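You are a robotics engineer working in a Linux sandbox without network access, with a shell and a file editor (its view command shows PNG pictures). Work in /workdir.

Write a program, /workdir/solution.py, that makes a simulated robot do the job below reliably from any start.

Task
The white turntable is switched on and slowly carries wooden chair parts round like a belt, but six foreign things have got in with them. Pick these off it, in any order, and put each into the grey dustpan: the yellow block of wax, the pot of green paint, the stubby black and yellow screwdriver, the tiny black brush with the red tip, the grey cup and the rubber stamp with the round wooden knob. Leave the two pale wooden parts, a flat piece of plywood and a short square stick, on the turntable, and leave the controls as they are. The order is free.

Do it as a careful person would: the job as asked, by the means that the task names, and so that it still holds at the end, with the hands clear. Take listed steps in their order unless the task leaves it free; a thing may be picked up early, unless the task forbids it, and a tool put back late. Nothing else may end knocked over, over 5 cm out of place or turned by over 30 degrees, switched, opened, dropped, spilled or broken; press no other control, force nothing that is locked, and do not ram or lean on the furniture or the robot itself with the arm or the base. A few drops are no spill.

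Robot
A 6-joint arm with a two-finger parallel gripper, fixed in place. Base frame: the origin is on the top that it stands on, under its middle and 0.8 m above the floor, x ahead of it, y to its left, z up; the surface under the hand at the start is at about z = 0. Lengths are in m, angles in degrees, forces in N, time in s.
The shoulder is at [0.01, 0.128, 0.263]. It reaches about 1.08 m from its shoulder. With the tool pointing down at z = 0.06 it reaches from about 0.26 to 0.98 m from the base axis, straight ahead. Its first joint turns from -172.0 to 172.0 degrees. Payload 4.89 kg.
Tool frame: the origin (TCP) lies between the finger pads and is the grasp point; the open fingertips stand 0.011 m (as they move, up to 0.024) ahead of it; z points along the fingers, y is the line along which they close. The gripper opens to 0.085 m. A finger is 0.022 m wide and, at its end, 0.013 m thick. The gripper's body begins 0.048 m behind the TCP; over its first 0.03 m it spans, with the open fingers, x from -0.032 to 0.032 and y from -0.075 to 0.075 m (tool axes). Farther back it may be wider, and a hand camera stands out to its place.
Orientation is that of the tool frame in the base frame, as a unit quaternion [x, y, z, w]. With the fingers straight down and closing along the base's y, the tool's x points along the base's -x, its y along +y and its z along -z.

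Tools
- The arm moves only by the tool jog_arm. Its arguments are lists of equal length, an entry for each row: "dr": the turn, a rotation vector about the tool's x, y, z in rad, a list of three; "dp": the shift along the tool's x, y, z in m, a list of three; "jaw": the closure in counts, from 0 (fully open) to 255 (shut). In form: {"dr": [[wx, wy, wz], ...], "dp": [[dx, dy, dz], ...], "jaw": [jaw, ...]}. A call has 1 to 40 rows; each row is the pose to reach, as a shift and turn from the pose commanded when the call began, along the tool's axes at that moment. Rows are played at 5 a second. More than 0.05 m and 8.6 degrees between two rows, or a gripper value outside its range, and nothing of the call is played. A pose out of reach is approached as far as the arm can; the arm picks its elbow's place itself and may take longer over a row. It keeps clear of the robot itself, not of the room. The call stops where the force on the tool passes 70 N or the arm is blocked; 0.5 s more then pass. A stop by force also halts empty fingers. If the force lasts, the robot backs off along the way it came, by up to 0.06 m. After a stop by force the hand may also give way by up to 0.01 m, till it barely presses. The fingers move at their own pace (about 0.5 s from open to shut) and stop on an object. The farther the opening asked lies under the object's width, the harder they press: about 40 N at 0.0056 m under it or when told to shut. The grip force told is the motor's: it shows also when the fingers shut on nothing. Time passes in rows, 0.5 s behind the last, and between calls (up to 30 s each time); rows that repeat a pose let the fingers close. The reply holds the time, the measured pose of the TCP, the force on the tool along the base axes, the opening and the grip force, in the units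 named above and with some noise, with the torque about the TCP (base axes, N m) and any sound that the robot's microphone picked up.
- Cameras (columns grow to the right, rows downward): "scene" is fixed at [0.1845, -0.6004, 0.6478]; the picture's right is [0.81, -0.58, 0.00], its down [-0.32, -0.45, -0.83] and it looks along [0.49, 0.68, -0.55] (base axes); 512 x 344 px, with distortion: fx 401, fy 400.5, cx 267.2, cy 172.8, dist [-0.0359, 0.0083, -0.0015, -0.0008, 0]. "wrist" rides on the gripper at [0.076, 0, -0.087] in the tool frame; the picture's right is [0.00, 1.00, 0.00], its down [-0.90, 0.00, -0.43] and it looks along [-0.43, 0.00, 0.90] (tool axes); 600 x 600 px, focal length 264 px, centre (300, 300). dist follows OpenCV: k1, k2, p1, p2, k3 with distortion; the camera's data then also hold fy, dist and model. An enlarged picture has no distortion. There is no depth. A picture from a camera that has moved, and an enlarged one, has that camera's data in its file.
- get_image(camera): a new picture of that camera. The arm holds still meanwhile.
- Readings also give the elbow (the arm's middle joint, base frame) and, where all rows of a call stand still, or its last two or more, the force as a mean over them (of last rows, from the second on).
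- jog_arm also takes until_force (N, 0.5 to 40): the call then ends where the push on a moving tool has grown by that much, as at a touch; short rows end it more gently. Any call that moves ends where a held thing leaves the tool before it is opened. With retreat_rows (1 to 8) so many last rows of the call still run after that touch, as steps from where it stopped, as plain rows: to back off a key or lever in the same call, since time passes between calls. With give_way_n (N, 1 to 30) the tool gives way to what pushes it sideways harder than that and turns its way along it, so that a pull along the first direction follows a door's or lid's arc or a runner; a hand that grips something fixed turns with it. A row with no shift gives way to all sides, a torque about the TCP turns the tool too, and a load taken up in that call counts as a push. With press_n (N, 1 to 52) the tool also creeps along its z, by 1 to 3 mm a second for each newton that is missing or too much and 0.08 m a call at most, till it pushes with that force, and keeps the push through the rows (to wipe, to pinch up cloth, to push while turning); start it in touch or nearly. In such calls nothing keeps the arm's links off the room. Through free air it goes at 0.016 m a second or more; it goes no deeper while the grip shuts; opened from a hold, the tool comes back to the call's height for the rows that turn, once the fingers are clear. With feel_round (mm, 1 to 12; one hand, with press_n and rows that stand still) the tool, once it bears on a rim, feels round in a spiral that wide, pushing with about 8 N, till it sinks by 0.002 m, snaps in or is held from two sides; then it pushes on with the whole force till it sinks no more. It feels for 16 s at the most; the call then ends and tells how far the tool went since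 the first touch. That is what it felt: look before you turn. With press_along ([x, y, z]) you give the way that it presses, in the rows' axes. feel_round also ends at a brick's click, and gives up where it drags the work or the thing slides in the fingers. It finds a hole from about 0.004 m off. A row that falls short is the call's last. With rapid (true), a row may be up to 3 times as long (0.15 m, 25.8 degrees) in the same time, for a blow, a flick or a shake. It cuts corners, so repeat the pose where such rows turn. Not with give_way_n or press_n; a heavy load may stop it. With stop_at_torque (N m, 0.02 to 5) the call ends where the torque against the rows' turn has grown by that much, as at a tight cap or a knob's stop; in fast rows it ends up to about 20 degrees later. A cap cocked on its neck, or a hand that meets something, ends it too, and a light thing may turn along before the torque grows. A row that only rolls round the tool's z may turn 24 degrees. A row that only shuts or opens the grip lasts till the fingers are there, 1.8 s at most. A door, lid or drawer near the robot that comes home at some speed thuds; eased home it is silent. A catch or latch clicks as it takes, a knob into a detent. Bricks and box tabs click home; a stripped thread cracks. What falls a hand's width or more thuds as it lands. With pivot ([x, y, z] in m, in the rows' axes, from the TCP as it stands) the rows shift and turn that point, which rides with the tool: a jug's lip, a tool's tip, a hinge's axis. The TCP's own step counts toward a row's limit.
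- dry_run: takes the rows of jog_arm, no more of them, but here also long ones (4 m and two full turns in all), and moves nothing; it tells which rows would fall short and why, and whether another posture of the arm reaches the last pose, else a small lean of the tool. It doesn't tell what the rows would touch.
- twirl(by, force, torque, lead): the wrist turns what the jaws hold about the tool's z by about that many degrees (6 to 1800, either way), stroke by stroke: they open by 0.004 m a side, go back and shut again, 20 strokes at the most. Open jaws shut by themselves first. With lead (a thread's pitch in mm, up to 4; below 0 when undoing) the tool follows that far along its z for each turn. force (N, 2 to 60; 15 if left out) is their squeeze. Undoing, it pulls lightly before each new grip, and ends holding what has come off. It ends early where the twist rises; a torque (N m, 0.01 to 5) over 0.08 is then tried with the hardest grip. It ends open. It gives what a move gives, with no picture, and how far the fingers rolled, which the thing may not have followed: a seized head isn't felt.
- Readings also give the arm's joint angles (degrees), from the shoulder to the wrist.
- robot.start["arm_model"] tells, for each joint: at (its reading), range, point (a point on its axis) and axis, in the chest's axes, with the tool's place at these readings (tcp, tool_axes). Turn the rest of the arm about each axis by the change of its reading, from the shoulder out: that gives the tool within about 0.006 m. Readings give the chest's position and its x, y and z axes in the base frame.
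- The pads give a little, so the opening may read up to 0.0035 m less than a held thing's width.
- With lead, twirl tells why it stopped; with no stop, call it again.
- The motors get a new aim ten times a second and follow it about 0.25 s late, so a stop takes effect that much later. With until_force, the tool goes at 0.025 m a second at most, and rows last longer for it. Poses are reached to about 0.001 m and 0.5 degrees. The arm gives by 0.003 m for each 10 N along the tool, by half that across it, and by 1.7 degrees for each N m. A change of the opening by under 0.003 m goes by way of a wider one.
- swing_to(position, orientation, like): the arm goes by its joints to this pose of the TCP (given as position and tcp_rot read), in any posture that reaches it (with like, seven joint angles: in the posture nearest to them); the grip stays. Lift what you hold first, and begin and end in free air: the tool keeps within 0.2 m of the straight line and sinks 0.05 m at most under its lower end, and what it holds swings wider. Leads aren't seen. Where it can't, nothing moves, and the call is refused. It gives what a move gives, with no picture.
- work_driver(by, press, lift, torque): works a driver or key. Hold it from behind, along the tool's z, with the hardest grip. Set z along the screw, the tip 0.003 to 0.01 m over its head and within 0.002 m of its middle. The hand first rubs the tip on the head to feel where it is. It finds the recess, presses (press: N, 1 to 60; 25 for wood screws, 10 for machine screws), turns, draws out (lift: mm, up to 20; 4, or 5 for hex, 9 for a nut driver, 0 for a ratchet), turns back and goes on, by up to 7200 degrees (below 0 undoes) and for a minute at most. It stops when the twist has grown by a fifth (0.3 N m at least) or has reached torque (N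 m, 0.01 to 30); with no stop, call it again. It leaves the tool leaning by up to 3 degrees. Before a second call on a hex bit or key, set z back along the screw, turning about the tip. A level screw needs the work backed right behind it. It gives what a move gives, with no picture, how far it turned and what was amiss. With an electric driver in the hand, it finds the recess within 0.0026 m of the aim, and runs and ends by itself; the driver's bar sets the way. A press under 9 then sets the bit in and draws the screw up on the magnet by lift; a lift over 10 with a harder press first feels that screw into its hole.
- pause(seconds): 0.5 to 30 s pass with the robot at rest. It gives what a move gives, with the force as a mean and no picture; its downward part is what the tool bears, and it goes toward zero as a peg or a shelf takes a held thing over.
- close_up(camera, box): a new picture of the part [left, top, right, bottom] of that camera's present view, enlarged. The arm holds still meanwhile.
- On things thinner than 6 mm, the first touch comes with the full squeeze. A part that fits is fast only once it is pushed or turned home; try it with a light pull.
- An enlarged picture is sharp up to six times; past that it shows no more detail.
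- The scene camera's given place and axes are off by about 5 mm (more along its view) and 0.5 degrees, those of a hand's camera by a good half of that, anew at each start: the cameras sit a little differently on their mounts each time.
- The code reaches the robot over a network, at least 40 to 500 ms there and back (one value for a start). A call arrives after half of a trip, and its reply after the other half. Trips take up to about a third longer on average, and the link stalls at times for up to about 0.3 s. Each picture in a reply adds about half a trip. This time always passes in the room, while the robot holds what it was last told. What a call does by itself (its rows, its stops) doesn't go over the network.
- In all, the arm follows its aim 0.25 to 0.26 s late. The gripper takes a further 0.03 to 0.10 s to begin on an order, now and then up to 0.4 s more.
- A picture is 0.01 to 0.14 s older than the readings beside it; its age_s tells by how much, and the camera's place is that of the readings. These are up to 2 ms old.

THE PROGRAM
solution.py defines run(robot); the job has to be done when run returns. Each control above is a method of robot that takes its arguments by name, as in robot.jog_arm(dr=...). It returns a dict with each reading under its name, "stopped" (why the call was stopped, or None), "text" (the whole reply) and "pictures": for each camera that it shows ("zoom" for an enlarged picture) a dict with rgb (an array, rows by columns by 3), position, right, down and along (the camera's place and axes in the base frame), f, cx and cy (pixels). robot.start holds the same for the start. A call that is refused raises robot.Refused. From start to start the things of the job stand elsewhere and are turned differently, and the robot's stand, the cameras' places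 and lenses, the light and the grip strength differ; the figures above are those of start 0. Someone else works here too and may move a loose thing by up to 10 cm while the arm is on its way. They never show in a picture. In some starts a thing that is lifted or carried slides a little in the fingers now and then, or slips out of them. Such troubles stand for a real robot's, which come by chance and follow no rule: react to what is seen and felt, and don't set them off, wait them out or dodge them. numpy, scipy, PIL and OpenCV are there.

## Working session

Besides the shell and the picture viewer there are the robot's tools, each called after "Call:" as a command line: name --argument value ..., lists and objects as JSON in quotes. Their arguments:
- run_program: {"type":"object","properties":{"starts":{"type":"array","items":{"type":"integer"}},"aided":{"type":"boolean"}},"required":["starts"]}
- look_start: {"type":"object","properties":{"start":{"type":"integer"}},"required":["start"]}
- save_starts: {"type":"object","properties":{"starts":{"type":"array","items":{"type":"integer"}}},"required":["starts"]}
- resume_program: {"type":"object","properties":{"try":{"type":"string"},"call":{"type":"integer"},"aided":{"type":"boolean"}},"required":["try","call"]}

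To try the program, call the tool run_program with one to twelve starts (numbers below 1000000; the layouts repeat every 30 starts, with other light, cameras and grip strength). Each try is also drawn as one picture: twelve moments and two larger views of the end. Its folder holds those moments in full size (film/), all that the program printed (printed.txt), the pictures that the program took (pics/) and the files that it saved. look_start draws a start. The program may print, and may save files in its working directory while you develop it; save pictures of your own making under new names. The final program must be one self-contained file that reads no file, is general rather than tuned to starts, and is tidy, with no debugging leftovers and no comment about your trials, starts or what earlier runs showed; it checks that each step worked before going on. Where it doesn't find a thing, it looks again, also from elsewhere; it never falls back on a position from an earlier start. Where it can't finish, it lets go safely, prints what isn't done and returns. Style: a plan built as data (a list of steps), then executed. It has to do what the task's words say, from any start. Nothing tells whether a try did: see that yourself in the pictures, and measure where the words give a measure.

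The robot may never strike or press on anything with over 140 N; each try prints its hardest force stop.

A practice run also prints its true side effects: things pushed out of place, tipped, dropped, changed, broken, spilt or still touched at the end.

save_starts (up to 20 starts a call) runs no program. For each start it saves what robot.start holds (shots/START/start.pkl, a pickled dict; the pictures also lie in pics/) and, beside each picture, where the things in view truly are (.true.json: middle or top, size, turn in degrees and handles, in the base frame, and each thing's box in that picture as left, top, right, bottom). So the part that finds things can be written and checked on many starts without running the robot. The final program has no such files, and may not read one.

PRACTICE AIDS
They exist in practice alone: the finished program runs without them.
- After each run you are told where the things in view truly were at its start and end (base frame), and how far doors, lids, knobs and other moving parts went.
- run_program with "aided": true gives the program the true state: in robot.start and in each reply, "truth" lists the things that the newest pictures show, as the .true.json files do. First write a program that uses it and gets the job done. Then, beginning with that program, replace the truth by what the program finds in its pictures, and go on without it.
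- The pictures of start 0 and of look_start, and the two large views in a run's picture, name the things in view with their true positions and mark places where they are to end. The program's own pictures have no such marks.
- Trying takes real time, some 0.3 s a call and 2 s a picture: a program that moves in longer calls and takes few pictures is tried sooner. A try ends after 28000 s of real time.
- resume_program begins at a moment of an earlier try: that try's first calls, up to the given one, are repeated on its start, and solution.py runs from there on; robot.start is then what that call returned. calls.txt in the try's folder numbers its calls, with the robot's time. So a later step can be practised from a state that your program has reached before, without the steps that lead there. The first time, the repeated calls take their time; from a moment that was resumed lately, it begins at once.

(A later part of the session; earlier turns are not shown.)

```bash
cd /workdir && ls && wc -l src/* && cat src/00_head.py src/10_shapes.py
```

```text
dev
pics
runs
shots
solution.py
src
start0
  100 src/00_head.py
  161 src/10_shapes.py
  210 src/20_vision.py
  184 src/30_planning.py
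   90 src/40_arm.py
  367 src/50_job.py
 1112 total
"""Clear six foreign things off the turntable into the dustpan.

Things are found by matching simple shape models against the colours and edges in the pictures.
Grips and places are chosen by checking a model of the hand against everything that was found.
"""
import copy
import itertools
import time
from dataclasses import dataclass, replace

import cv2
import numpy as np
from scipy.ndimage import map_coordinates
from scipy.spatial.transform import Rotation

FOREIGN = ("stamp", "cup", "pot", "screwdriver", "wax", "brush")
WOODEN = ("plywood", "stick")
ROUNDS, TRIES_EACH = 12, 5

PLATE_Z, PLATE_RADIUS, PLATE_THICKNESS, BOARD_Z, PAN_FLOOR_Z = 0.080, 0.138, 0.016, 0.009, 0.013
PAN_BACK, PAN_COMB, PAN_LIP, PAN_FRONT, PAN_SIDE, PAN_RIM = -43, -31, 127, 171, 119, 57  # mm, in its own axes
UP = np.array([0.0, 0.0, 1.0])

# Middle and spread of log(red / green), log(blue / green) and log(brightness), against the plate's.
COLOURS = {
    "plate": ((0.00, 0.00, -0.05), (0.030, 0.035, 0.35)),
    "white": ((0.00, -0.10, 0.15), (0.030, 0.050, 0.40)),
    "pan": ((-0.02, -0.08, -0.60), (0.035, 0.040, 0.42)),
    "cup": ((-0.01, -0.03, -0.15), (0.030, 0.050, 0.40)),
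    "inside": ((-0.03, -0.07, -0.70), (0.030, 0.035, 0.70)),
    "black": ((0.01, -0.08, -1.35), (0.080, 0.130, 0.42)),
    "steel": ((0.00, -0.05, -0.30), (0.050, 0.100, 0.50)),
    "wax": ((0.26, -0.85, -0.35), (0.055, 0.150, 0.40)),
    "yellow": ((0.12, -0.80, -0.15), (0.055, 0.200, 0.40)),
    "stamp": ((0.30, -0.52, -0.45), (0.060, 0.090, 0.40)),
    "pale": ((0.13, -0.27, -0.05), (0.035, 0.060, 0.30)),
    "green": ((-0.72, -0.58, -0.75), (0.250, 0.170, 0.50)),
    "red": ((0.68, 0.08, -0.50), (0.180, 0.080, 0.45)),
    "pink": ((0.30, -0.02, -0.35), (0.120, 0.080, 0.40)),
}
COLOUR_NAMES = list(COLOURS)


class Trouble(Exception):
    """A step did not work."""


# ---------------------------------------------------------------- geometry

def unit(vectors):
    return vectors / np.maximum(np.linalg.norm(vectors, axis=-1, keepdims=True), 1e-12)


def turn(vector):
    """The rotation matrix of a rotation vector, or of each of several."""
    return Rotation.from_rotvec(vector).as_matrix()


def turn_vector(axes):
    return Rotation.from_matrix(axes).as_rotvec()


def level(angle):
    """The horizontal unit vector with this heading."""
    return np.stack([np.cos(angle), np.sin(angle), np.zeros_like(angle)], -1)


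def heading(vector):
    return np.arctan2(vector[..., 1], vector[..., 0])


def wrap(angle):
    return (angle + np.pi) % (2 * np.pi) - np.pi


@dataclass
class Pose:
    """A frame: its origin, and its axes as the columns of a matrix."""
    at: np.ndarray
    axes: np.ndarray

    def outward(self, points):
        return points @ self.axes.T + self.at

    def inward(self, points):
        return (points - self.at) @ self.axes

    def __mul__(self, other):
        return Pose(self.outward(other.at), self.axes @ other.axes)

    def inverse(self):
        return Pose(-self.at @ self.axes, self.axes.T)

    def shifted(self, by):
        return Pose(self.at + by, self.axes)

    def at_height(self, z):
        return Pose(np.array([*self.at[:2], z]), self.axes)


# ---------------------------------------------------------------- shapes

def ring(count, power=2.0, lobes=0.0):
    """A closed unit outline: a circle, a rounded square (high power) or a rounded triangle (lobes)."""
    angle = np.linspace(0, 2 * np.pi, count + 1)[:, None]
    ray = np.c_[np.cos(angle), np.sin(angle)]
    return ray / np.linalg.norm(ray, power, axis=1, keepdims=True) * (1 - lobes * np.sin(3 * angle))


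def loft(outline, levels, step=7.0, lying=False):
    """A skin over an outline. Each level is (height, half x, half y, colour up to the next), in mm."""
    rows, colours = [], []
    for low, high in zip(levels, levels[1:]):
        a, b = np.array(low[:3], float), np.array(high[:3], float)
        parts = int(np.ceil(np.abs(b - a).max() / step))
        rows += [a + (b - a) * k / parts for k in range(parts)]
        colours += [low[3]] * parts
    rows.append(np.array(levels[-1][:3], float))
    grid = np.array([np.c_[outline * row[1:], np.full(len(outline), row[0])] for row in rows])
    return (grid[..., [2, 0, 1]] if lying else grid), colours, True


def lathe(count, levels, lobes=0.0, **options):
    """A round skin. Each level is (height, radius, colour up to the next), in mm."""
    return loft(ring(count, lobes=lobes), [(z, r, r, colour) for z, r, colour in levels], **options)


def block(half_x, half_y, bottom, top, colour, bevel=0.4, **options):
    """A box with bevelled edges, in mm."""
    flat = (half_x - bevel, half_y - bevel)
    sizes = [(bottom, 0, 0), (bottom, *flat), (bottom + bevel, half_x, half_y),
             (top - bevel, half_x, half_y), (top, *flat), (top, 0, 0)]
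    return loft(ring(24, 20), [(*size, colour) for size in sizes], **options)


def sheet(corners, colour, step=12.0):
    """A flat piece whose corners, in mm, run anticlockwise when its face is seen."""
    a, b, c, d = np.array(corners, float)
    u = np.linspace(0, 1, int(np.linalg.norm(b - a) / step) + 2)[None, :, None]
    v = np.linspace(0, 1, int(np.linalg.norm(d - a) / step) + 2)[:, None, None]
    return (a + u * (b - a)) * (1 - v) + (d + u * (c - d)) * v, [colour] * (len(v) - 1), False


class Shape:
    """A thing's surface as small coloured faces with the edges between them, in m.

    mark: a spot and its colour, to search by. good: the least score that counts as a sighting.
    rests: the ways it can lie, as turns about x and y. step, turns: how finely it is searched for.
    """

    def __init__(self, skins, mark, good, rests=((0, 0),), step=0.005, turns=24, round=False):
        faces, edges, count = [], [], 0
        for grid, colours, closed in skins:
            faces.append(self._faces(np.float32(grid / 1000), colours))
            edges.append(self._edges(np.float32(grid / 1000), closed, count))
            count += len(faces[-1][0])
        self.points, self.areas, self.colours = map(np.concatenate, zip(*faces))
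        self.edge_points, self.edge_vectors, self.edge_faces = map(np.concatenate, zip(*edges))
        normals = unit(self.areas)
        one, other = self.edge_faces.T
        self.creases = ((one == other) | (self.colours[one] != self.colours[other])
                        | (np.sum(normals[one] * normals[other], 1) < 0.5))
        self.mark, self.mark_colour = np.array(mark[0]) / 1000, COLOUR_NAMES.index(mark[1])
        self.rests = [Rotation.from_euler("xy", rest, degrees=True).as_matrix() for rest in rests]
        self.good, self.step, self.turns, self.round = good, step, turns, round
        self.cloud = np.vstack([self.edge_points + share * self.edge_vectors for share in (-0.5, -0.25, 0, 0.25, 0.5)])
        self.radius = np.linalg.norm(self.edge_points, axis=1).max()
        self.few_faces = np.random.default_rng(0).permutation(len(self.points))[:150]

    def sure(self, sighting):
        """Whether a sighting in a new place can be trusted; one of a thing on its side has to be better."""
        return sighting.score >= self.good + (0.1 if abs(sighting.pose.axes[2, 2]) < 0.9 else 0)

    @staticmethod
    def _faces(grid, colours):
        a, b, c, d = grid[:-1, :-1], grid[:-1, 1:], grid[1:, 1:], grid[1:, :-1]
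        numbers = np.repeat([COLOUR_NAMES.index(name) for name in colours], a.shape[1])
        return ((a + b + c + d) / 4).reshape(-1, 3), np.cross(c - a, d - b).reshape(-1, 3) / 2, numbers

    @staticmethod
    def _edges(grid, closed, first):
        rows, columns = grid.shape[0] - 1, grid.shape[1] - 1
        face = first + np.arange(rows * columns).reshape(rows, columns)
        tall = np.pad(face, ((1, 1), (0, 0)), "edge")
        wide = np.pad(face, ((0, 0), (1, 1)), "wrap" if closed else "edge")
        start = np.vstack([grid[:, :-1].reshape(-1, 3), grid[:-1].reshape(-1, 3)])
        end = np.vstack([grid[:, 1:].reshape(-1, 3), grid[1:].reshape(-1, 3)])
        sides = np.vstack([np.c_[tall[:-1].ravel(), tall[1:].ravel()],
                           np.c_[wide[:, :-1].ravel(), wide[:, 1:].ravel()]])
        real = np.linalg.norm(end - start, axis=1) > 1e-5
        return ((start + end) / 2)[real], (end - start)[real], sides[real]


SHAPES = {
    "wax": Shape([block(35, 22.5, -11, 11, "wax", bevel=2, step=9)],
                 mark=((0, 0, 0), "wax"), good=0.6, rests=((0, 0), (90, 0), (0, 90))),
    "pot": Shape([lathe(24, [(-25, 0, "white"), (-25, 23, "white"), (-21, 24, "green"), (3, 24, "white"),
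                             (13, 24, "black"), (13, 26, "black"), (25, 25.5, "black"), (25, 9, "green"),
                             (25, 0, None)])],
                 mark=((0, 0, 0), "green"), good=0.55, rests=((0, 0), (87, 0), (180, 0)), round=True),
    "screwdriver": Shape([lathe(18, [(-47.5, 0, "yellow"), (-46, 12, "yellow"), (-42, 15.5, "black"),
                                     (-28, 16, "black"), (-16, 14.5, "black"), (-7, 11.5, None)],
                                lobes=0.14, lying=True),
                          lathe(12, [(-7, 12, "yellow"), (1, 13.5, "yellow"), (4, 11, "yellow"), (5, 3, "steel"),
                                     (34, 3, "black"), (47.5, 2, None)], lying=True)],
                         mark=((-2, 0, 0), "yellow"), good=0.55, turns=36),
    "brush": Shape([lathe(8, [(-29, 2.2, "pink"), (-19, 2.3, "black"), (16, 2.3, "red"), (21, 3, "red"),
                              (29, 0.5, None)], step=2.5, lying=True)],
                   mark=((21, 0, 0), "red"), good=0.55, step=0.002, turns=90),
    "cup": Shape([lathe(24, [(-23, 0, "cup"), (-23, 22, "cup"), (23, 30, "inside"), (23, 28, "inside"),
                             (-20, 20.5, "black"), (-20, 0, None)])],
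                 mark=((0, 0, 0), "inside"), good=0.58, rests=((0, 0), (80, 0), (180, 0)), round=True),
    "stamp": Shape([block(31, 16, -37, -20, "stamp", bevel=2, step=9),
                    lathe(16, [(-20, 9.5, "stamp"), (-5, 8.5, "stamp"), (3, 11, "stamp"), (13, 15.5, "stamp"),
                               (22, 17, "stamp"), (30, 15, "stamp"), (36, 9.5, "stamp"), (39, 0, None)])],
                   mark=((0, 0, 22), "stamp"), good=0.5, rests=((0, 0), (89, 0), (0, 107))),
    "plywood": Shape([block(25, 11, -5, 5, "pale", step=6)], mark=((0, 0, 0), "pale"), good=0.65, step=0.004),
    "stick": Shape([block(30.5, 5, -5, 5, "pale", step=6)], mark=((0, 0, 0), "pale"), good=0.65, step=0.004),
    "turntable": Shape([lathe(72, [(-16, 138, "plate"), (0, 138, "plate"), (0, 0, None)], step=20)],
                       mark=((0, 0, 0), "plate"), good=0.45, step=0.012, round=True),
    "dustpan": Shape([
        sheet([(PAN_BACK, -PAN_SIDE, 3), (PAN_LIP, -PAN_SIDE, 3),
               (PAN_LIP, PAN_SIDE, 3), (PAN_BACK, PAN_SIDE, 3)], "pan"),
        sheet([(PAN_LIP, -PAN_SIDE, 3), (PAN_FRONT, -PAN_SIDE, 0),
               (PAN_FRONT, PAN_SIDE, 0), (PAN_LIP, PAN_SIDE, 3)], "black"),
        sheet([(PAN_BACK, -PAN_SIDE, 3), (PAN_BACK, PAN_SIDE, 3),
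               (PAN_BACK, PAN_SIDE, PAN_RIM), (PAN_BACK, -PAN_SIDE, PAN_RIM)], "pan"),
        sheet([(PAN_BACK, PAN_SIDE, 3), (PAN_FRONT, PAN_SIDE, 3),
               (PAN_FRONT, PAN_SIDE, 5), (PAN_BACK, PAN_SIDE, PAN_RIM)], "pan"),
        sheet([(PAN_FRONT, -PAN_SIDE, 3), (PAN_BACK, -PAN_SIDE, 3),
               (PAN_BACK, -PAN_SIDE, PAN_RIM), (PAN_FRONT, -PAN_SIDE, 5)], "pan"),
        sheet([(-168, -11, PAN_RIM), (PAN_BACK, -11, PAN_RIM), (PAN_BACK, 11, PAN_RIM), (-168, 11, PAN_RIM)], "pan"),
    ], mark=((149, 0, 0), "black"), good=0.45, step=0.016, turns=48),
}

PAN_WALLS = [np.array(wall) / 1000 for wall in (
    [(x, y, z) for x, z in ((PAN_BACK, 0), (PAN_BACK, PAN_RIM), (PAN_COMB, PAN_RIM)) for y in (-PAN_SIDE, PAN_SIDE)],
    *([(PAN_BACK, y, 0), (PAN_BACK, y, PAN_RIM), (PAN_FRONT, y, 5), (PAN_FRONT, y, 0)] for y in (-PAN_SIDE, PAN_SIDE)))]


@dataclass
class Handling:
    """How a thing is taken and where it goes, in mm."""
    holds: tuple      # spots to grip, the best first
    spine: int        # its own axis that the fingers close across
    depth: float      # how far the fingertips go down from its top, at most
    skim: float       # how far they stay above its foot, at least
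    squeeze: float    # how far under its width the fingers are told to close; little for what can crack
    berth: tuple      # its usual place in the dustpan


HANDLING = {
    "stamp": Handling(((0, 0, 22),), spine=2, depth=32, skim=4, squeeze=10, berth=(10, -88)),
    "cup": Handling(((0, 0, 0),), spine=2, depth=23, skim=4, squeeze=4.5, berth=(10, 0)),
    "pot": Handling(((0, 0, 0),), spine=2, depth=26, skim=4, squeeze=8, berth=(6, 80)),
    "screwdriver": Handling(((-25, 0, 0), (-32, 0, 0), (-18, 0, 0)),
                            spine=0, depth=34, skim=2, squeeze=11, berth=(92, 60)),
    "wax": Handling(((0, 0, 0), (10, 0, 0), (-10, 0, 0)), spine=0, depth=30, skim=4, squeeze=8, berth=(92, -50)),
    "brush": Handling(tuple((x, 0, 0) for x in (0, -8, 8, -16, 16, -24)),
                      spine=0, depth=30, skim=0, squeeze=8, berth=(55, 20)),
}
```

```bash
cd /workdir && cat src/20_vision.py
```

```text
# ---------------------------------------------------------------- pictures

EDGE_BINS, ENOUGH_SIGHT = 12, 0.5


def log_colours(rgb):
    logs = np.log(cv2.GaussianBlur(rgb, (0, 0), 0.7).astype(np.float32) + 8)
    return np.dstack([logs[..., 0] - logs[..., 1], logs[..., 2] - logs[..., 1], logs.mean(2)])


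def tint_from_walls(rgb):
    """The colour that the plate should have in a picture that is mostly white walls and bench."""
    colours = log_colours(rgb)[rgb.max(2) < 250]
    bright = colours[colours[:, 2] > np.percentile(colours[:, 2], 60)]
    return np.median(bright, 0) - (0.0, -0.09, 0.38)


class View:
    """One picture with its camera, as maps of how well each pixel suits each colour and edge direction."""

    def __init__(self, picture, tint):
        self.rgb = picture["rgb"]
        self.camera = Pose(np.array(picture["position"]),
                           np.c_[picture["right"], picture["down"], picture["along"]])
        self.focal = np.array([picture["f"], picture.get("fy", picture["f"])], np.float32)
        self.middle = np.array([picture["cx"], picture["cy"]], np.float32)
        self.radial = picture.get("dist", [0.0])[0]
        self.colours = log_colours(self.rgb)
        self.open = np.zeros(self.rgb.shape[:2], np.uint8)
        self.open[2:-2, 2:-2] = 1
        self.set_tint(tint)
        self.edges, self.wide_edges = self._edge_maps()

    def set_tint(self, tint):
        self.tinted = self.colours - np.float32(tint)
        far = [np.square((self.tinted - np.float32(middle)) / np.float32(spread)).sum(2)
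               for middle, spread in COLOURS.values()]
        self.suits = 1 / (1 + np.square(np.array(far) / 4))

    def _edge_maps(self):
        smooth = cv2.GaussianBlur(self.rgb.astype(np.float32), (0, 0), 1.0)
        dx, dy = cv2.Sobel(smooth, -1, 1, 0, scale=1 / 8), cv2.Sobel(smooth, -1, 0, 1, scale=1 / 8)
        xx, yy, xy = (dx * dx).mean(2), (dy * dy).mean(2), (dx * dy).mean(2)
        strength = (xx + yy) / (xx + yy + 3.0 ** 2)
        across = 0.5 * np.arctan2(2 * xy, xx - yy)
        reach = int(np.clip(self.focal[0] * 0.012, 2, 9))
        disc = cv2.getStructuringElement(cv2.MORPH_ELLIPSE, (2 * reach + 1,) * 2)
        sharp = [strength * np.sin(across - k * np.pi / EDGE_BINS) ** 8 for k in range(EDGE_BINS)]
        wide = [cv2.GaussianBlur(cv2.dilate(each, disc), (0, 0), reach / 2) for each in sharp]
        return np.array(sharp), np.array(wide)

    def pixels(self, seen):
        """Pixel places of points given in the camera's axes."""
        flat = seen[..., :2] / np.maximum(seen[..., 2:], 1e-3)
        if self.radial:
            flat = flat * (1 + self.radial * np.minimum(np.square(flat).sum(-1, keepdims=True), 2))
        return flat * self.focal + self.middle

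    def project(self, points):
        return self.pixels(self.camera.inward(points))

    def cells(self, pixels):
        """Row and column of each pixel place; those outside land on the closed border."""
        rows, columns = self.open.shape
        return pixels[..., 1].clip(0, rows - 1).astype(int), pixels[..., 0].clip(0, columns - 1).astype(int)

    def without(self, clouds):
        """The same view, less the parts that these convex things cover."""
        view = copy.copy(self)
        view.open = self.open.copy()
        for cloud in clouds:
            outline = cv2.convexHull(self.project(cloud).clip(-4000, 4000).astype(np.int32))
            cv2.fillConvexPoly(view.open, outline, 0)
            cv2.polylines(view.open, [outline], True, 0, 5)
        return view

    def colour_at(self, points, colour):
        """How well the points suit a colour; 0 for those out of sight."""
        cell = self.cells(self.project(points))
        return self.suits[colour][cell] * self.open[cell]


# ---------------------------------------------------------------- finding things

@dataclass
class Sighting:
    pose: Pose
    score: float
    sight: float


def match(shape, at, axes, view, rough=False):
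    """How well each of many poses explains the view (0 to 1), and what share of the thing is in sight.

    The faces with the colour of the thing's mark count as much as all its faces together.
    """
    faces = shape.few_faces if rough else slice(None)
    to_camera = np.float32(view.camera.axes.T @ axes)
    origin = np.float32(view.camera.inward(at))
    eye = -np.einsum("hi,hij->hj", origin, to_camera)
    facing = eye @ shape.areas.T - np.sum(shape.areas * shape.points, 1)

    weight = np.maximum(facing[:, faces], 0)
    cell = view.cells(view.pixels(shape.points[faces] @ to_camera.transpose(0, 2, 1) + origin[:, None]))
    shown = weight * view.open[cell]
    suited = shown * view.suits[(shape.colours[faces], *cell)]
    parts = np.float32([np.ones(shown.shape[1]), shape.colours[faces] == shape.mark_colour]).T
    colour = np.sqrt(np.prod(suited @ parts / (shown @ parts + 1e-12), 1))
    sight = np.min(shown @ parts / (weight @ parts + 1e-12), 1)

    one, other = (facing > 0)[:, shape.edge_faces[:, 0]], (facing > 0)[:, shape.edge_faces[:, 1]]
    pose, edge = np.nonzero((one ^ other) | (shape.creases & one))
    middle = np.einsum("nij,nj->ni", to_camera[pose], shape.edge_points[edge]) + origin[pose]
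    place = view.pixels(middle)
    run = view.pixels(middle + np.einsum("nij,nj->ni", to_camera[pose], shape.edge_vectors[edge])) - place
    cell = view.cells(place)
    length = np.hypot(run[:, 0], run[:, 1]) * view.open[cell]
    slope = np.rint(np.arctan2(run[:, 1], run[:, 0]) / np.pi * EDGE_BINS).astype(int) % EDGE_BINS
    found = (view.wide_edges if rough else view.edges)[(slope, *cell)]
    outline = np.bincount(pose, length * found, len(at)) / (np.bincount(pose, length, len(at)) + 1e-9)
    return np.sqrt(colour * outline) * np.minimum(sight / ENOUGH_SIGHT, 1), sight


def rate(shape, pose, view):
    scores, sight = match(shape, pose.at[None], pose.axes[None], view)
    return Sighting(pose, scores[0], sight[0])


def refine(shape, pose, view):
    """The best sighting near a pose, shifted and turned on its support."""
    random = np.random.default_rng(0)
    spread = 0.6 * shape.step
    scale = np.array([spread, spread, 0, 0, 0, min(spread / shape.radius, 0.15)])
    for _ in range(8):
        steps = random.normal(size=(60, 6)) * scale
        scores, _ = match(shape, pose.at + steps[:, :3], turn(steps[:, 3:]) @ pose.axes, view)
        step = steps[np.argsort(scores)[-6:]].mean(0)
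        pose = Pose(pose.at + step[:3], turn(step[3:]) @ pose.axes)
        scale *= 0.7
    return rate(shape, pose, view)


def sites(middle, radius, step):
    """A level grid of points that fills a disc."""
    ticks = np.arange(-radius, radius + step, step)
    grid = np.stack(np.meshgrid(ticks, ticks, [0.0]), -1).reshape(-1, 3)
    return middle + grid[np.linalg.norm(grid, axis=1) <= radius]


def search(shape, view, ground, tumbled=False):
    """The best sighting of a shape that rests on any of the ground points, or None; upright unless tumbled."""
    guesses = []
    for rest in shape.rests if tumbled else shape.rests[:1]:
        mark = rest @ shape.mark
        marks = ground + UP * (mark[2] - (shape.edge_points @ rest[2]).min())
        suit = view.colour_at(marks, shape.mark_colour)
        count = 1 if shape.round and abs(rest[2, 2]) > 0.99 else shape.turns
        marks = marks[np.argsort(-suit)[:min(np.sum(suit > 0.25), 20000 // count)]]
        axes = np.tile(turn(np.outer(np.arange(count) * 2 * np.pi / count, UP)) @ rest, (len(marks), 1, 1))
        at = np.repeat(marks, count, 0) - axes @ shape.mark
        if len(at):
            scores = np.concatenate([match(shape, at[k:k + 1000], axes[k:k + 1000], view, rough=True)[0]
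                                     for k in range(0, len(at), 1000)])
            for _ in range(3):
                best = scores.argmax()
                guesses.append((scores[best], Pose(at[best], axes[best])))
                alike = np.abs(axes[:, :, 0] @ axes[best, :, 0]) > 0.9
                scores[alike & (np.linalg.norm(at - at[best], axis=1) < 3 * shape.step)] = 0
    top = max((score for score, _ in guesses), default=0)
    tried = [refine(shape, pose, view) for score, pose in guesses if score > 0.8 * top]
    return max(tried, key=lambda sighting: sighting.score, default=None)


def camera_shift(view, tool):
    """How far the hand camera sits from its told place, in its own axes, by the light strips on the open pads."""
    side, inner, outer, rear = 11, 43.9, 49.1, -26.5
    along, across = np.linspace(rear + 2, 7, 12), np.linspace(inner + 1, outer - 1, 12)
    pairs = np.array([[(side, inner + inset, z) for z in along] + [(side, outer - inset, z) for z in along[:6]]
                      + [(side, y, rear + inset) for y in across] for inset in (0.4, -0.4)]) / 1000
    seen = view.camera.inward(tool.outward(np.concatenate([pairs, pairs * (1, -1, 1)], 1)))
    best = np.zeros(3)
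    for step, count in ((0.0007, 17), (0.00015, 6)):
        ticks = np.arange(-count, count + 1) * step
        shifts = best + np.stack(np.meshgrid(ticks, ticks, ticks), -1).reshape(-1, 3)
        place = view.pixels(np.float32(seen) - np.float32(shifts)[:, None, None]) - 0.5
        light = map_coordinates(view.colours[..., 2], [place[..., 1], place[..., 0]], order=1)
        best = shifts[np.sqrt(np.maximum(light[:, 0] - light[:, 1], 0)).mean(1).argmax()]
    return best


def find_wall(views, hub):
    """The wall behind the turntable, by the dark seam at its foot, as a pose whose x points into it."""
    angles, gaps = np.radians(np.arange(0, 360, 1.0)), np.arange(0.11, 0.34, 0.002)
    along = np.arange(-0.5, 0.5, 0.01)
    points = (hub * [1, 1, 0] + level(angles)[:, None, None] * gaps[:, None, None]
              + level(angles + np.pi / 2)[:, None, None] * along[:, None])
    side, votes = 7, 0
    for view in views:
        cell = view.cells(view.project(points))
        eye = view.camera.at
        clear = np.linalg.norm(eye + (points - eye) * (1 - PLATE_Z / eye[2]) - hub, axis=-1) > PLATE_RADIUS + 0.01
        usable = clear & (view.open[cell] > 0) & (np.abs(view.tinted[cell][..., :2] - (0, -0.09)).max(-1) < 0.07)
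        usable = usable[:, side:-side] & usable[:, :-2 * side] & usable[:, 2 * side:]
        light = view.tinted[cell][..., 2]
        beside = np.minimum(light[:, :-2 * side], light[:, 2 * side:])
        votes = votes + (usable * (beside > -0.3) * (beside - light[:, side:-side]).clip(-0.05, 0.15)).sum(2)
    row, column = np.unravel_index(votes.argmax(), votes.shape)
    return Pose(hub + level(angles[row]) * gaps[column + side], turn(UP * angles[row]))
```

```bash
cd /workdir && cat src/30_planning.py src/40_arm.py
```

```text
# ---------------------------------------------------------------- the hand and the room for it

FULL_OPENING, PAD_HALF_WIDTH = 0.0853, 0.011
FIRST_JOINT = np.array([0.06, 0.0, 0.263])
WRIST_LENGTH, ARM_OFFSET, ARM_STRETCH, TWIST_LIMIT = 0.242, 0.127, 0.917, np.radians(155)
HEADROOM, WALL_GAP = 0.03, 0.015


def pointing_down(yaw):
    """Tool axes with the fingers straight down and the camera on the side opposite to this heading."""
    return turn(np.multiply.outer(yaw, UP)) @ np.diag([-1.0, 1.0, -1.0])


def lean_and_yaw(axes):
    """Tool axes as a lean away from straight down (a rotation vector in the tool's axes) and a yaw."""
    normal = np.cross(UP, axes[..., 2, :])
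    lean = unit(normal) * np.arcsin(np.minimum(np.linalg.norm(normal, axis=-1, keepdims=True), 1))
    return lean, heading(-(axes @ turn(-lean))[..., 0])


def arm_heading(at, axes):
    """The heading of the arm's plane with the tool in this pose."""
    wrist = at - axes[..., 2] * WRIST_LENGTH - FIRST_JOINT
    return heading(wrist) - np.arcsin(ARM_OFFSET / np.maximum(np.hypot(wrist[..., 0], wrist[..., 1]), ARM_OFFSET))


def twist(at, axes):
    """How far the last joint is from the middle of its range."""
    return wrap(lean_and_yaw(axes)[1] - arm_heading(at, axes))


def reachable(at, axes):
    wrist = at - axes[..., 2] * WRIST_LENGTH - FIRST_JOINT
    return ((np.linalg.norm(wrist, axis=-1) < ARM_STRETCH) & (np.hypot(wrist[..., 0], wrist[..., 1]) > 0.2)
            & (np.abs(twist(at, axes)) < TWIST_LIMIT))


def tip_length(opening):
    """How far the fingertips stand ahead of the TCP."""
    return np.sqrt(0.0575 ** 2 - (opening / 2 - 0.0057) ** 2) - 0.033


def hand_boxes(opening):
    """The hand as boxes in the tool's axes, each as its ranges along x, y and z."""
    half, tip = opening * 500, tip_length(opening) * 1000
    one_side = np.array([[(-11, 11), (half, half + 7), (tip - 38, tip)],
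                         [(-11, 11), (half + 7, half + 13), (tip - 40, tip - 6)],
                         [(-14, 14), (half + 2, half + 32.5), (tip - 57, tip - 39)],
                         [(-19.5, 19.5), (7, half + 13.5), (-84, tip - 39)],
                         [(-14, 14), (half + 20, 75), (-93, -34)]])
    body = [[(-32, 32), (-43, 43), (-103, -56)], [(70, 100), (-13, 13), (-118, -85)],
            [(-58, -36), (-17, 17), (-120, -85)], [(-45, 45), (-45, 45), (-290, -103)]]
    return np.concatenate([one_side, one_side * np.array([[1], [-1], [1]]), body]) / 1000


def corners(box):
    return np.array(list(itertools.product(*box)))


def hand_points(opening):
    """Points along the edges and over the front faces of the hand's boxes."""
    clouds = []
    for box in hand_boxes(opening):
        step = 0.005 if box[2, 1] > -0.04 else 0.012
        grid = corners([np.linspace(low, high, int(abs(high - low) / step) + 2) for low, high in box])
        outermost = (grid == box[:, 0]) | (grid == box[:, 1])
        clouds.append(grid[(outermost.sum(1) > 1) | (grid[:, 2] == box[2, 1])])
    return np.float32(np.vstack(clouds))


def wall_gap(wall, at, axes):
    """How far the hand and the end of the forearm stay from the wall, for each of many poses."""
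    points = np.vstack([corners(box) for box in hand_boxes(FULL_OPENING)])
    hand = points @ axes.transpose(0, 2, 1) + at[:, None]
    plane = arm_heading(at, axes)
    forearm = at - axes[..., 2] * WRIST_LENGTH - 0.1 * level(plane) - ARM_OFFSET * level(plane + np.pi / 2)
    return -np.maximum(wall.inward(hand)[..., 0].max(1), wall.inward(forearm)[..., 0] + 0.06)


class Room:
    """The free room round a spot: at each height, the level distance to the nearest obstacle."""
    CELL, COUNT, LAYER, LAYERS, LEEWAY = 0.0015, 400, 0.003, 60, 0.003

    def __init__(self, middle, clouds):
        self.corner = np.float32(middle[:2] - self.CELL * self.COUNT / 2)
        points = np.vstack([np.zeros((1, 3)), *clouds])
        heights = np.full((self.COUNT, self.COUNT), -1, np.float32)
        np.maximum.at(heights, self._cells(points), points[:, 2])
        heights = cv2.morphologyEx(heights, cv2.MORPH_CLOSE, np.ones((7, 7), np.uint8))
        free = [np.uint8(heights + self.LEEWAY < layer * self.LAYER) for layer in range(self.LAYERS)]
        self.gaps = np.minimum([cv2.distanceTransform(each, cv2.DIST_L2, 5) for each in free], 100) * self.CELL

    def _cells(self, points):
        cells = ((points[..., :2] - self.corner) / self.CELL).astype(int).clip(0, self.COUNT - 1)
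        return cells[..., 0], cells[..., 1]

    def gap(self, points):
        """The least distance to an obstacle, for each set of points."""
        layer = (points[..., 2] / self.LAYER + 0.5).astype(int).clip(0, self.LAYERS - 1)
        return self.gaps[(layer, *self._cells(points))].min(-1)


@dataclass
class Grip:
    """A tool pose with the width of the thing, the opening to come and go with, and the room to spare."""
    tool: Pose
    width: float
    opening: float
    gap: float


def spans(cloud, hold, yaws, lowest):
    """For each yaw, the middle and the width of the part of a thing that would lie between the pads."""
    cloud = cloud[cloud[:, 2] >= lowest] - hold
    for yaw in yaws:
        across = level(yaw + np.pi / 2)
        span = cloud[np.abs(cloud @ level(yaw)) < PAD_HALF_WIDTH] @ across
        yield yaw, hold + across * (span.max() + span.min()) / 2, np.ptp(span)


def choose_grip(name, pose, room, wall, hand, ceiling):
    """The best way to take a thing from above, or None. Grips near the hand's present yaw are preferred."""
    handling, cloud = HANDLING[name], pose.outward(SHAPES[name].cloud)
    tips_z = max(cloud[:, 2].min() + handling.skim / 1000, cloud[:, 2].max() - handling.depth / 1000)
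    spine = pose.axes[:, handling.spine]
    yaws = heading(spine) + np.arange(0, 2 * np.pi - 0.01, np.pi if abs(spine[2]) < 0.7 else np.pi / 18)
    leans = np.radians([(roll, pitch, 0) for roll in (0, -3, 3, -6, 6) for pitch in range(-32, 33, 8)])
    best, best_merit = None, -np.inf
    for rank, hold in enumerate(pose.outward(np.array(handling.holds) / 1000)):
        options = list(spans(cloud, hold, yaws, tips_z))
        width = min(span for _, _, span in options)
        options = [(yaw, middle) for yaw, middle, span in options if span < width + 0.003]
        axes = np.concatenate([pointing_down(yaw) @ turn(leans) for yaw, _ in options])
        contact = np.repeat([middle for _, middle in options], len(leans), 0)
        contact[:, 2] = tips_z + min(0.015, (cloud[:, 2].max() - tips_z) / 2)
        shut = hand_points(width)
        at = contact - axes[..., 2] * ((tips_z - contact[:, 2] - (axes[:, 2] @ shut.T).min(1)) / -axes[:, 2, 2])[:, None]
        cost = (np.tile(np.abs(leans) @ (0.03, 0.007, 0), len(options)) + 0.0004 * rank
                + 0.0004 * np.abs(twist(at, axes) - twist(hand.at, hand.axes)))
        usable = (reachable(at, axes) & reachable(at + UP * (ceiling - cloud[:, 2].min()), axes)
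                  & (wall_gap(wall, at, axes) > WALL_GAP))
        for play in np.unique(np.minimum((0.011, 0.008, 0.0055, 0.0035), width + 0.001)):
            opening = min(width + 2 * play, FULL_OPENING)
            points = np.vstack([shut, hand_points(opening)])
            gap = np.minimum(room.gap(points @ np.float32(axes).transpose(0, 2, 1) + np.float32(at)[:, None]),
                             (opening - width) / 2 + 0.001)
            merit = np.where(usable & (gap > 0), gap - cost + 0.05 * play, -np.inf)
            k = merit.argmax()
            if merit[k] > best_merit:
                best, best_merit = Grip(Pose(at[k], axes[k]), width, opening, gap[k]), merit[k]
    return best


def choose_place(name, in_hand, grip, pan, room, wall, hand):
    """The best way to set a held thing down in the dustpan as it stood before, or None."""
    thing = grip.tool * in_hand
    cloud = thing.outward(SHAPES[name].edge_points[::3])
    foot = np.array([*thing.at[:2], cloud[:, 2].min()])
    opening = min(grip.width + 0.009, FULL_OPENING)
    points = np.vstack([cloud, grip.tool.outward(hand_points(opening))]) - foot
    points = points[points[:, 2] < room.LAYER * room.LAYERS]
    spots = corners([np.arange(PAN_COMB + 20, PAN_LIP - 10, 7), np.arange(15 - PAN_SIDE, PAN_SIDE - 14, 8), [0]]) / 1000
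    places = pan.outward(spots) * (1, 1, 0) + UP * PAN_FLOOR_Z
    detour = 0.04 * np.linalg.norm(spots[:, :2] - np.array(HANDLING[name].berth) / 1000, axis=1)
    square = heading(pan.axes[:, 0]) - heading(thing.axes[:, 0])
    best, best_merit = None, -np.inf
    for spin in turn(np.outer(square + np.radians(np.arange(0, 360, 15)), UP)):
        at = places + spin @ (grip.tool.at - foot)
        axes = np.tile(spin @ grip.tool.axes, (len(at), 1, 1))
        outline = (cloud - foot) @ spin.T @ pan.axes
        inside = np.min([PAN_LIP / 1000 + 0.008 - spots[:, 0] - outline[:, 0].max(),
                         spots[:, 0] + outline[:, 0].min() - PAN_COMB / 1000,
                         PAN_SIDE / 1000 - spots[:, 1] - outline[:, 1].max(),
                         PAN_SIDE / 1000 + spots[:, 1] + outline[:, 1].min()], 0)
        gap = np.minimum(room.gap(np.float32(points @ spin.T) + np.float32(places)[:, None]), inside)
        usable = reachable(at, axes) & (wall_gap(wall, at, axes) > WALL_GAP) & (gap > 0)
        cost = detour + 0.0006 * np.abs(twist(at, axes) - twist(hand.at, hand.axes))
        merit = np.where(usable, np.minimum(gap, 0.011) - cost, -np.inf)
        k = merit.argmax()
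        if merit[k] > best_merit:
            best, best_merit = Grip(Pose(at[k], axes[k]), grip.width, opening, gap[k]), merit[k]
    return best


# ---------------------------------------------------------------- the arm

ROW_TIME, ROWS_A_CALL, FEELING_STEP, TOUCH_FORCE, HOLDING_FORCE = 0.2, 40, 0.0048, 4.0, 2.0


class Arm:
    """Moves in the base frame, made of the robot's jogs along the tool's axes."""

    def __init__(self, robot):
        self.robot, self.jaw, self.wall = robot, 0, None
        self.note(robot.start)
        self.aim = self.pose

    def note(self, reply):
        self.pose = Pose(np.array(reply["position"]), Rotation.from_quat(reply["tcp_rot"]).as_matrix())
        self.opening, self.grip_force = reply["grip_width"], reply["gripper_force"]
        self.clock = reply["t"] - time.process_time()

    def holding(self):
        return self.grip_force > HOLDING_FORCE and self.opening > 0.001

    def now(self):
        return self.clock + time.process_time()

    def play(self, poses, **options):
        """Go through the poses. Tells why the arm was stopped, or None."""
        for first in range(0, len(poses), ROWS_A_CALL):
            batch = poses[first:first + ROWS_A_CALL]
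            rows = [self.aim.inverse() * pose for pose in batch]
            reply = self.robot.jog_arm(dp=[row.at.tolist() for row in rows], jaw=[self.jaw] * len(rows),
                                       dr=[turn_vector(row.axes).tolist() for row in rows], **options)
            self.note(reply)
            if reply["stopped"]:
                turning = np.linalg.norm(turn_vector(rows[-1].axes)) > 0.01
                self.aim = Pose(self.pose.at, (self.pose if turning else self.aim).axes)
                return reply["stopped"]
            self.aim = batch[-1]
        self.aim = Pose(self.pose.at, self.aim.axes)
        return None

    def line(self, start, end):
        """Poses along a straight line that start and end gently, and give the wall a berth while turning."""
        leans = lean_and_yaw(np.array([start.axes, end.axes]))[0]
        twists = twist(start.at, start.axes), twist(end.at, end.axes)
        swing = wrap(arm_heading(end.at, end.axes) - arm_heading(start.at, start.axes)) + twists[1] - twists[0]
        angle = abs(swing) + np.linalg.norm(leans[1] - leans[0])
        count = int(max(np.linalg.norm(end.at - start.at) / 0.024, angle / np.radians(5.4))) + 2
        share = np.linspace(0, 1, count + 1)[1:, None]
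        share = share ** 2 * (3 - 2 * share)
        at = start.at + share * (end.at - start.at)
        yaws = lean_and_yaw(start.axes)[1] + share[:, 0] * swing
        axes = pointing_down(yaws) @ turn(leans[0] + share * (leans[1] - leans[0]))
        if self.wall:
            at -= np.outer(np.maximum(WALL_GAP - 0.005 - wall_gap(self.wall, at, axes), 0), self.wall.axes[:, 0])
        return [Pose(*pose) for pose in zip(at, axes)]

    def go(self, *stations):
        """Move through free air by straight lines."""
        poses = []
        for start, end in zip((self.aim, *stations), stations):
            if np.linalg.norm(end.at - start.at) > 0.0003 or not np.allclose(end.axes, start.axes, atol=0.002):
                poses += self.line(start, end)
        stopped = self.play(poses + [stations[-1]])
        if stopped:
            raise Trouble(f"the arm was stopped on its way ({stopped})")
        if np.linalg.norm(self.pose.at - stations[-1].at) > 0.012:
            raise Trouble("the arm did not get where it was sent")

    def travel(self, goal, safe_z):
        """Rise straight to a safe height if under it, then go to a pose that is at least as high."""
        self.go(self.aim.at_height(max(self.aim.at[2], safe_z)), goal)

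    def feel(self, place):
        """Move slowly to a place, at the end more slowly, or until something is touched. Tells whether it was."""
        way = self.aim.at - place
        left, poses = np.linalg.norm(way), []
        while left > 0:
            left = max(left - (FEELING_STEP if left > 0.025 else FEELING_STEP / 2), 0)
            poses.append(Pose(place + unit(way) * left, self.aim.axes))
        return self.play(poses, until_force=TOUCH_FORCE) is not None

    def set_opening(self, opening):
        """Ask for an opening; the fingers go there with the next move."""
        self.jaw = int(np.clip(round(255 * (1 - opening / FULL_OPENING)), 0, 255))

    def grip(self, opening):
        self.set_opening(opening)
        self.play([self.aim] * 3)
```

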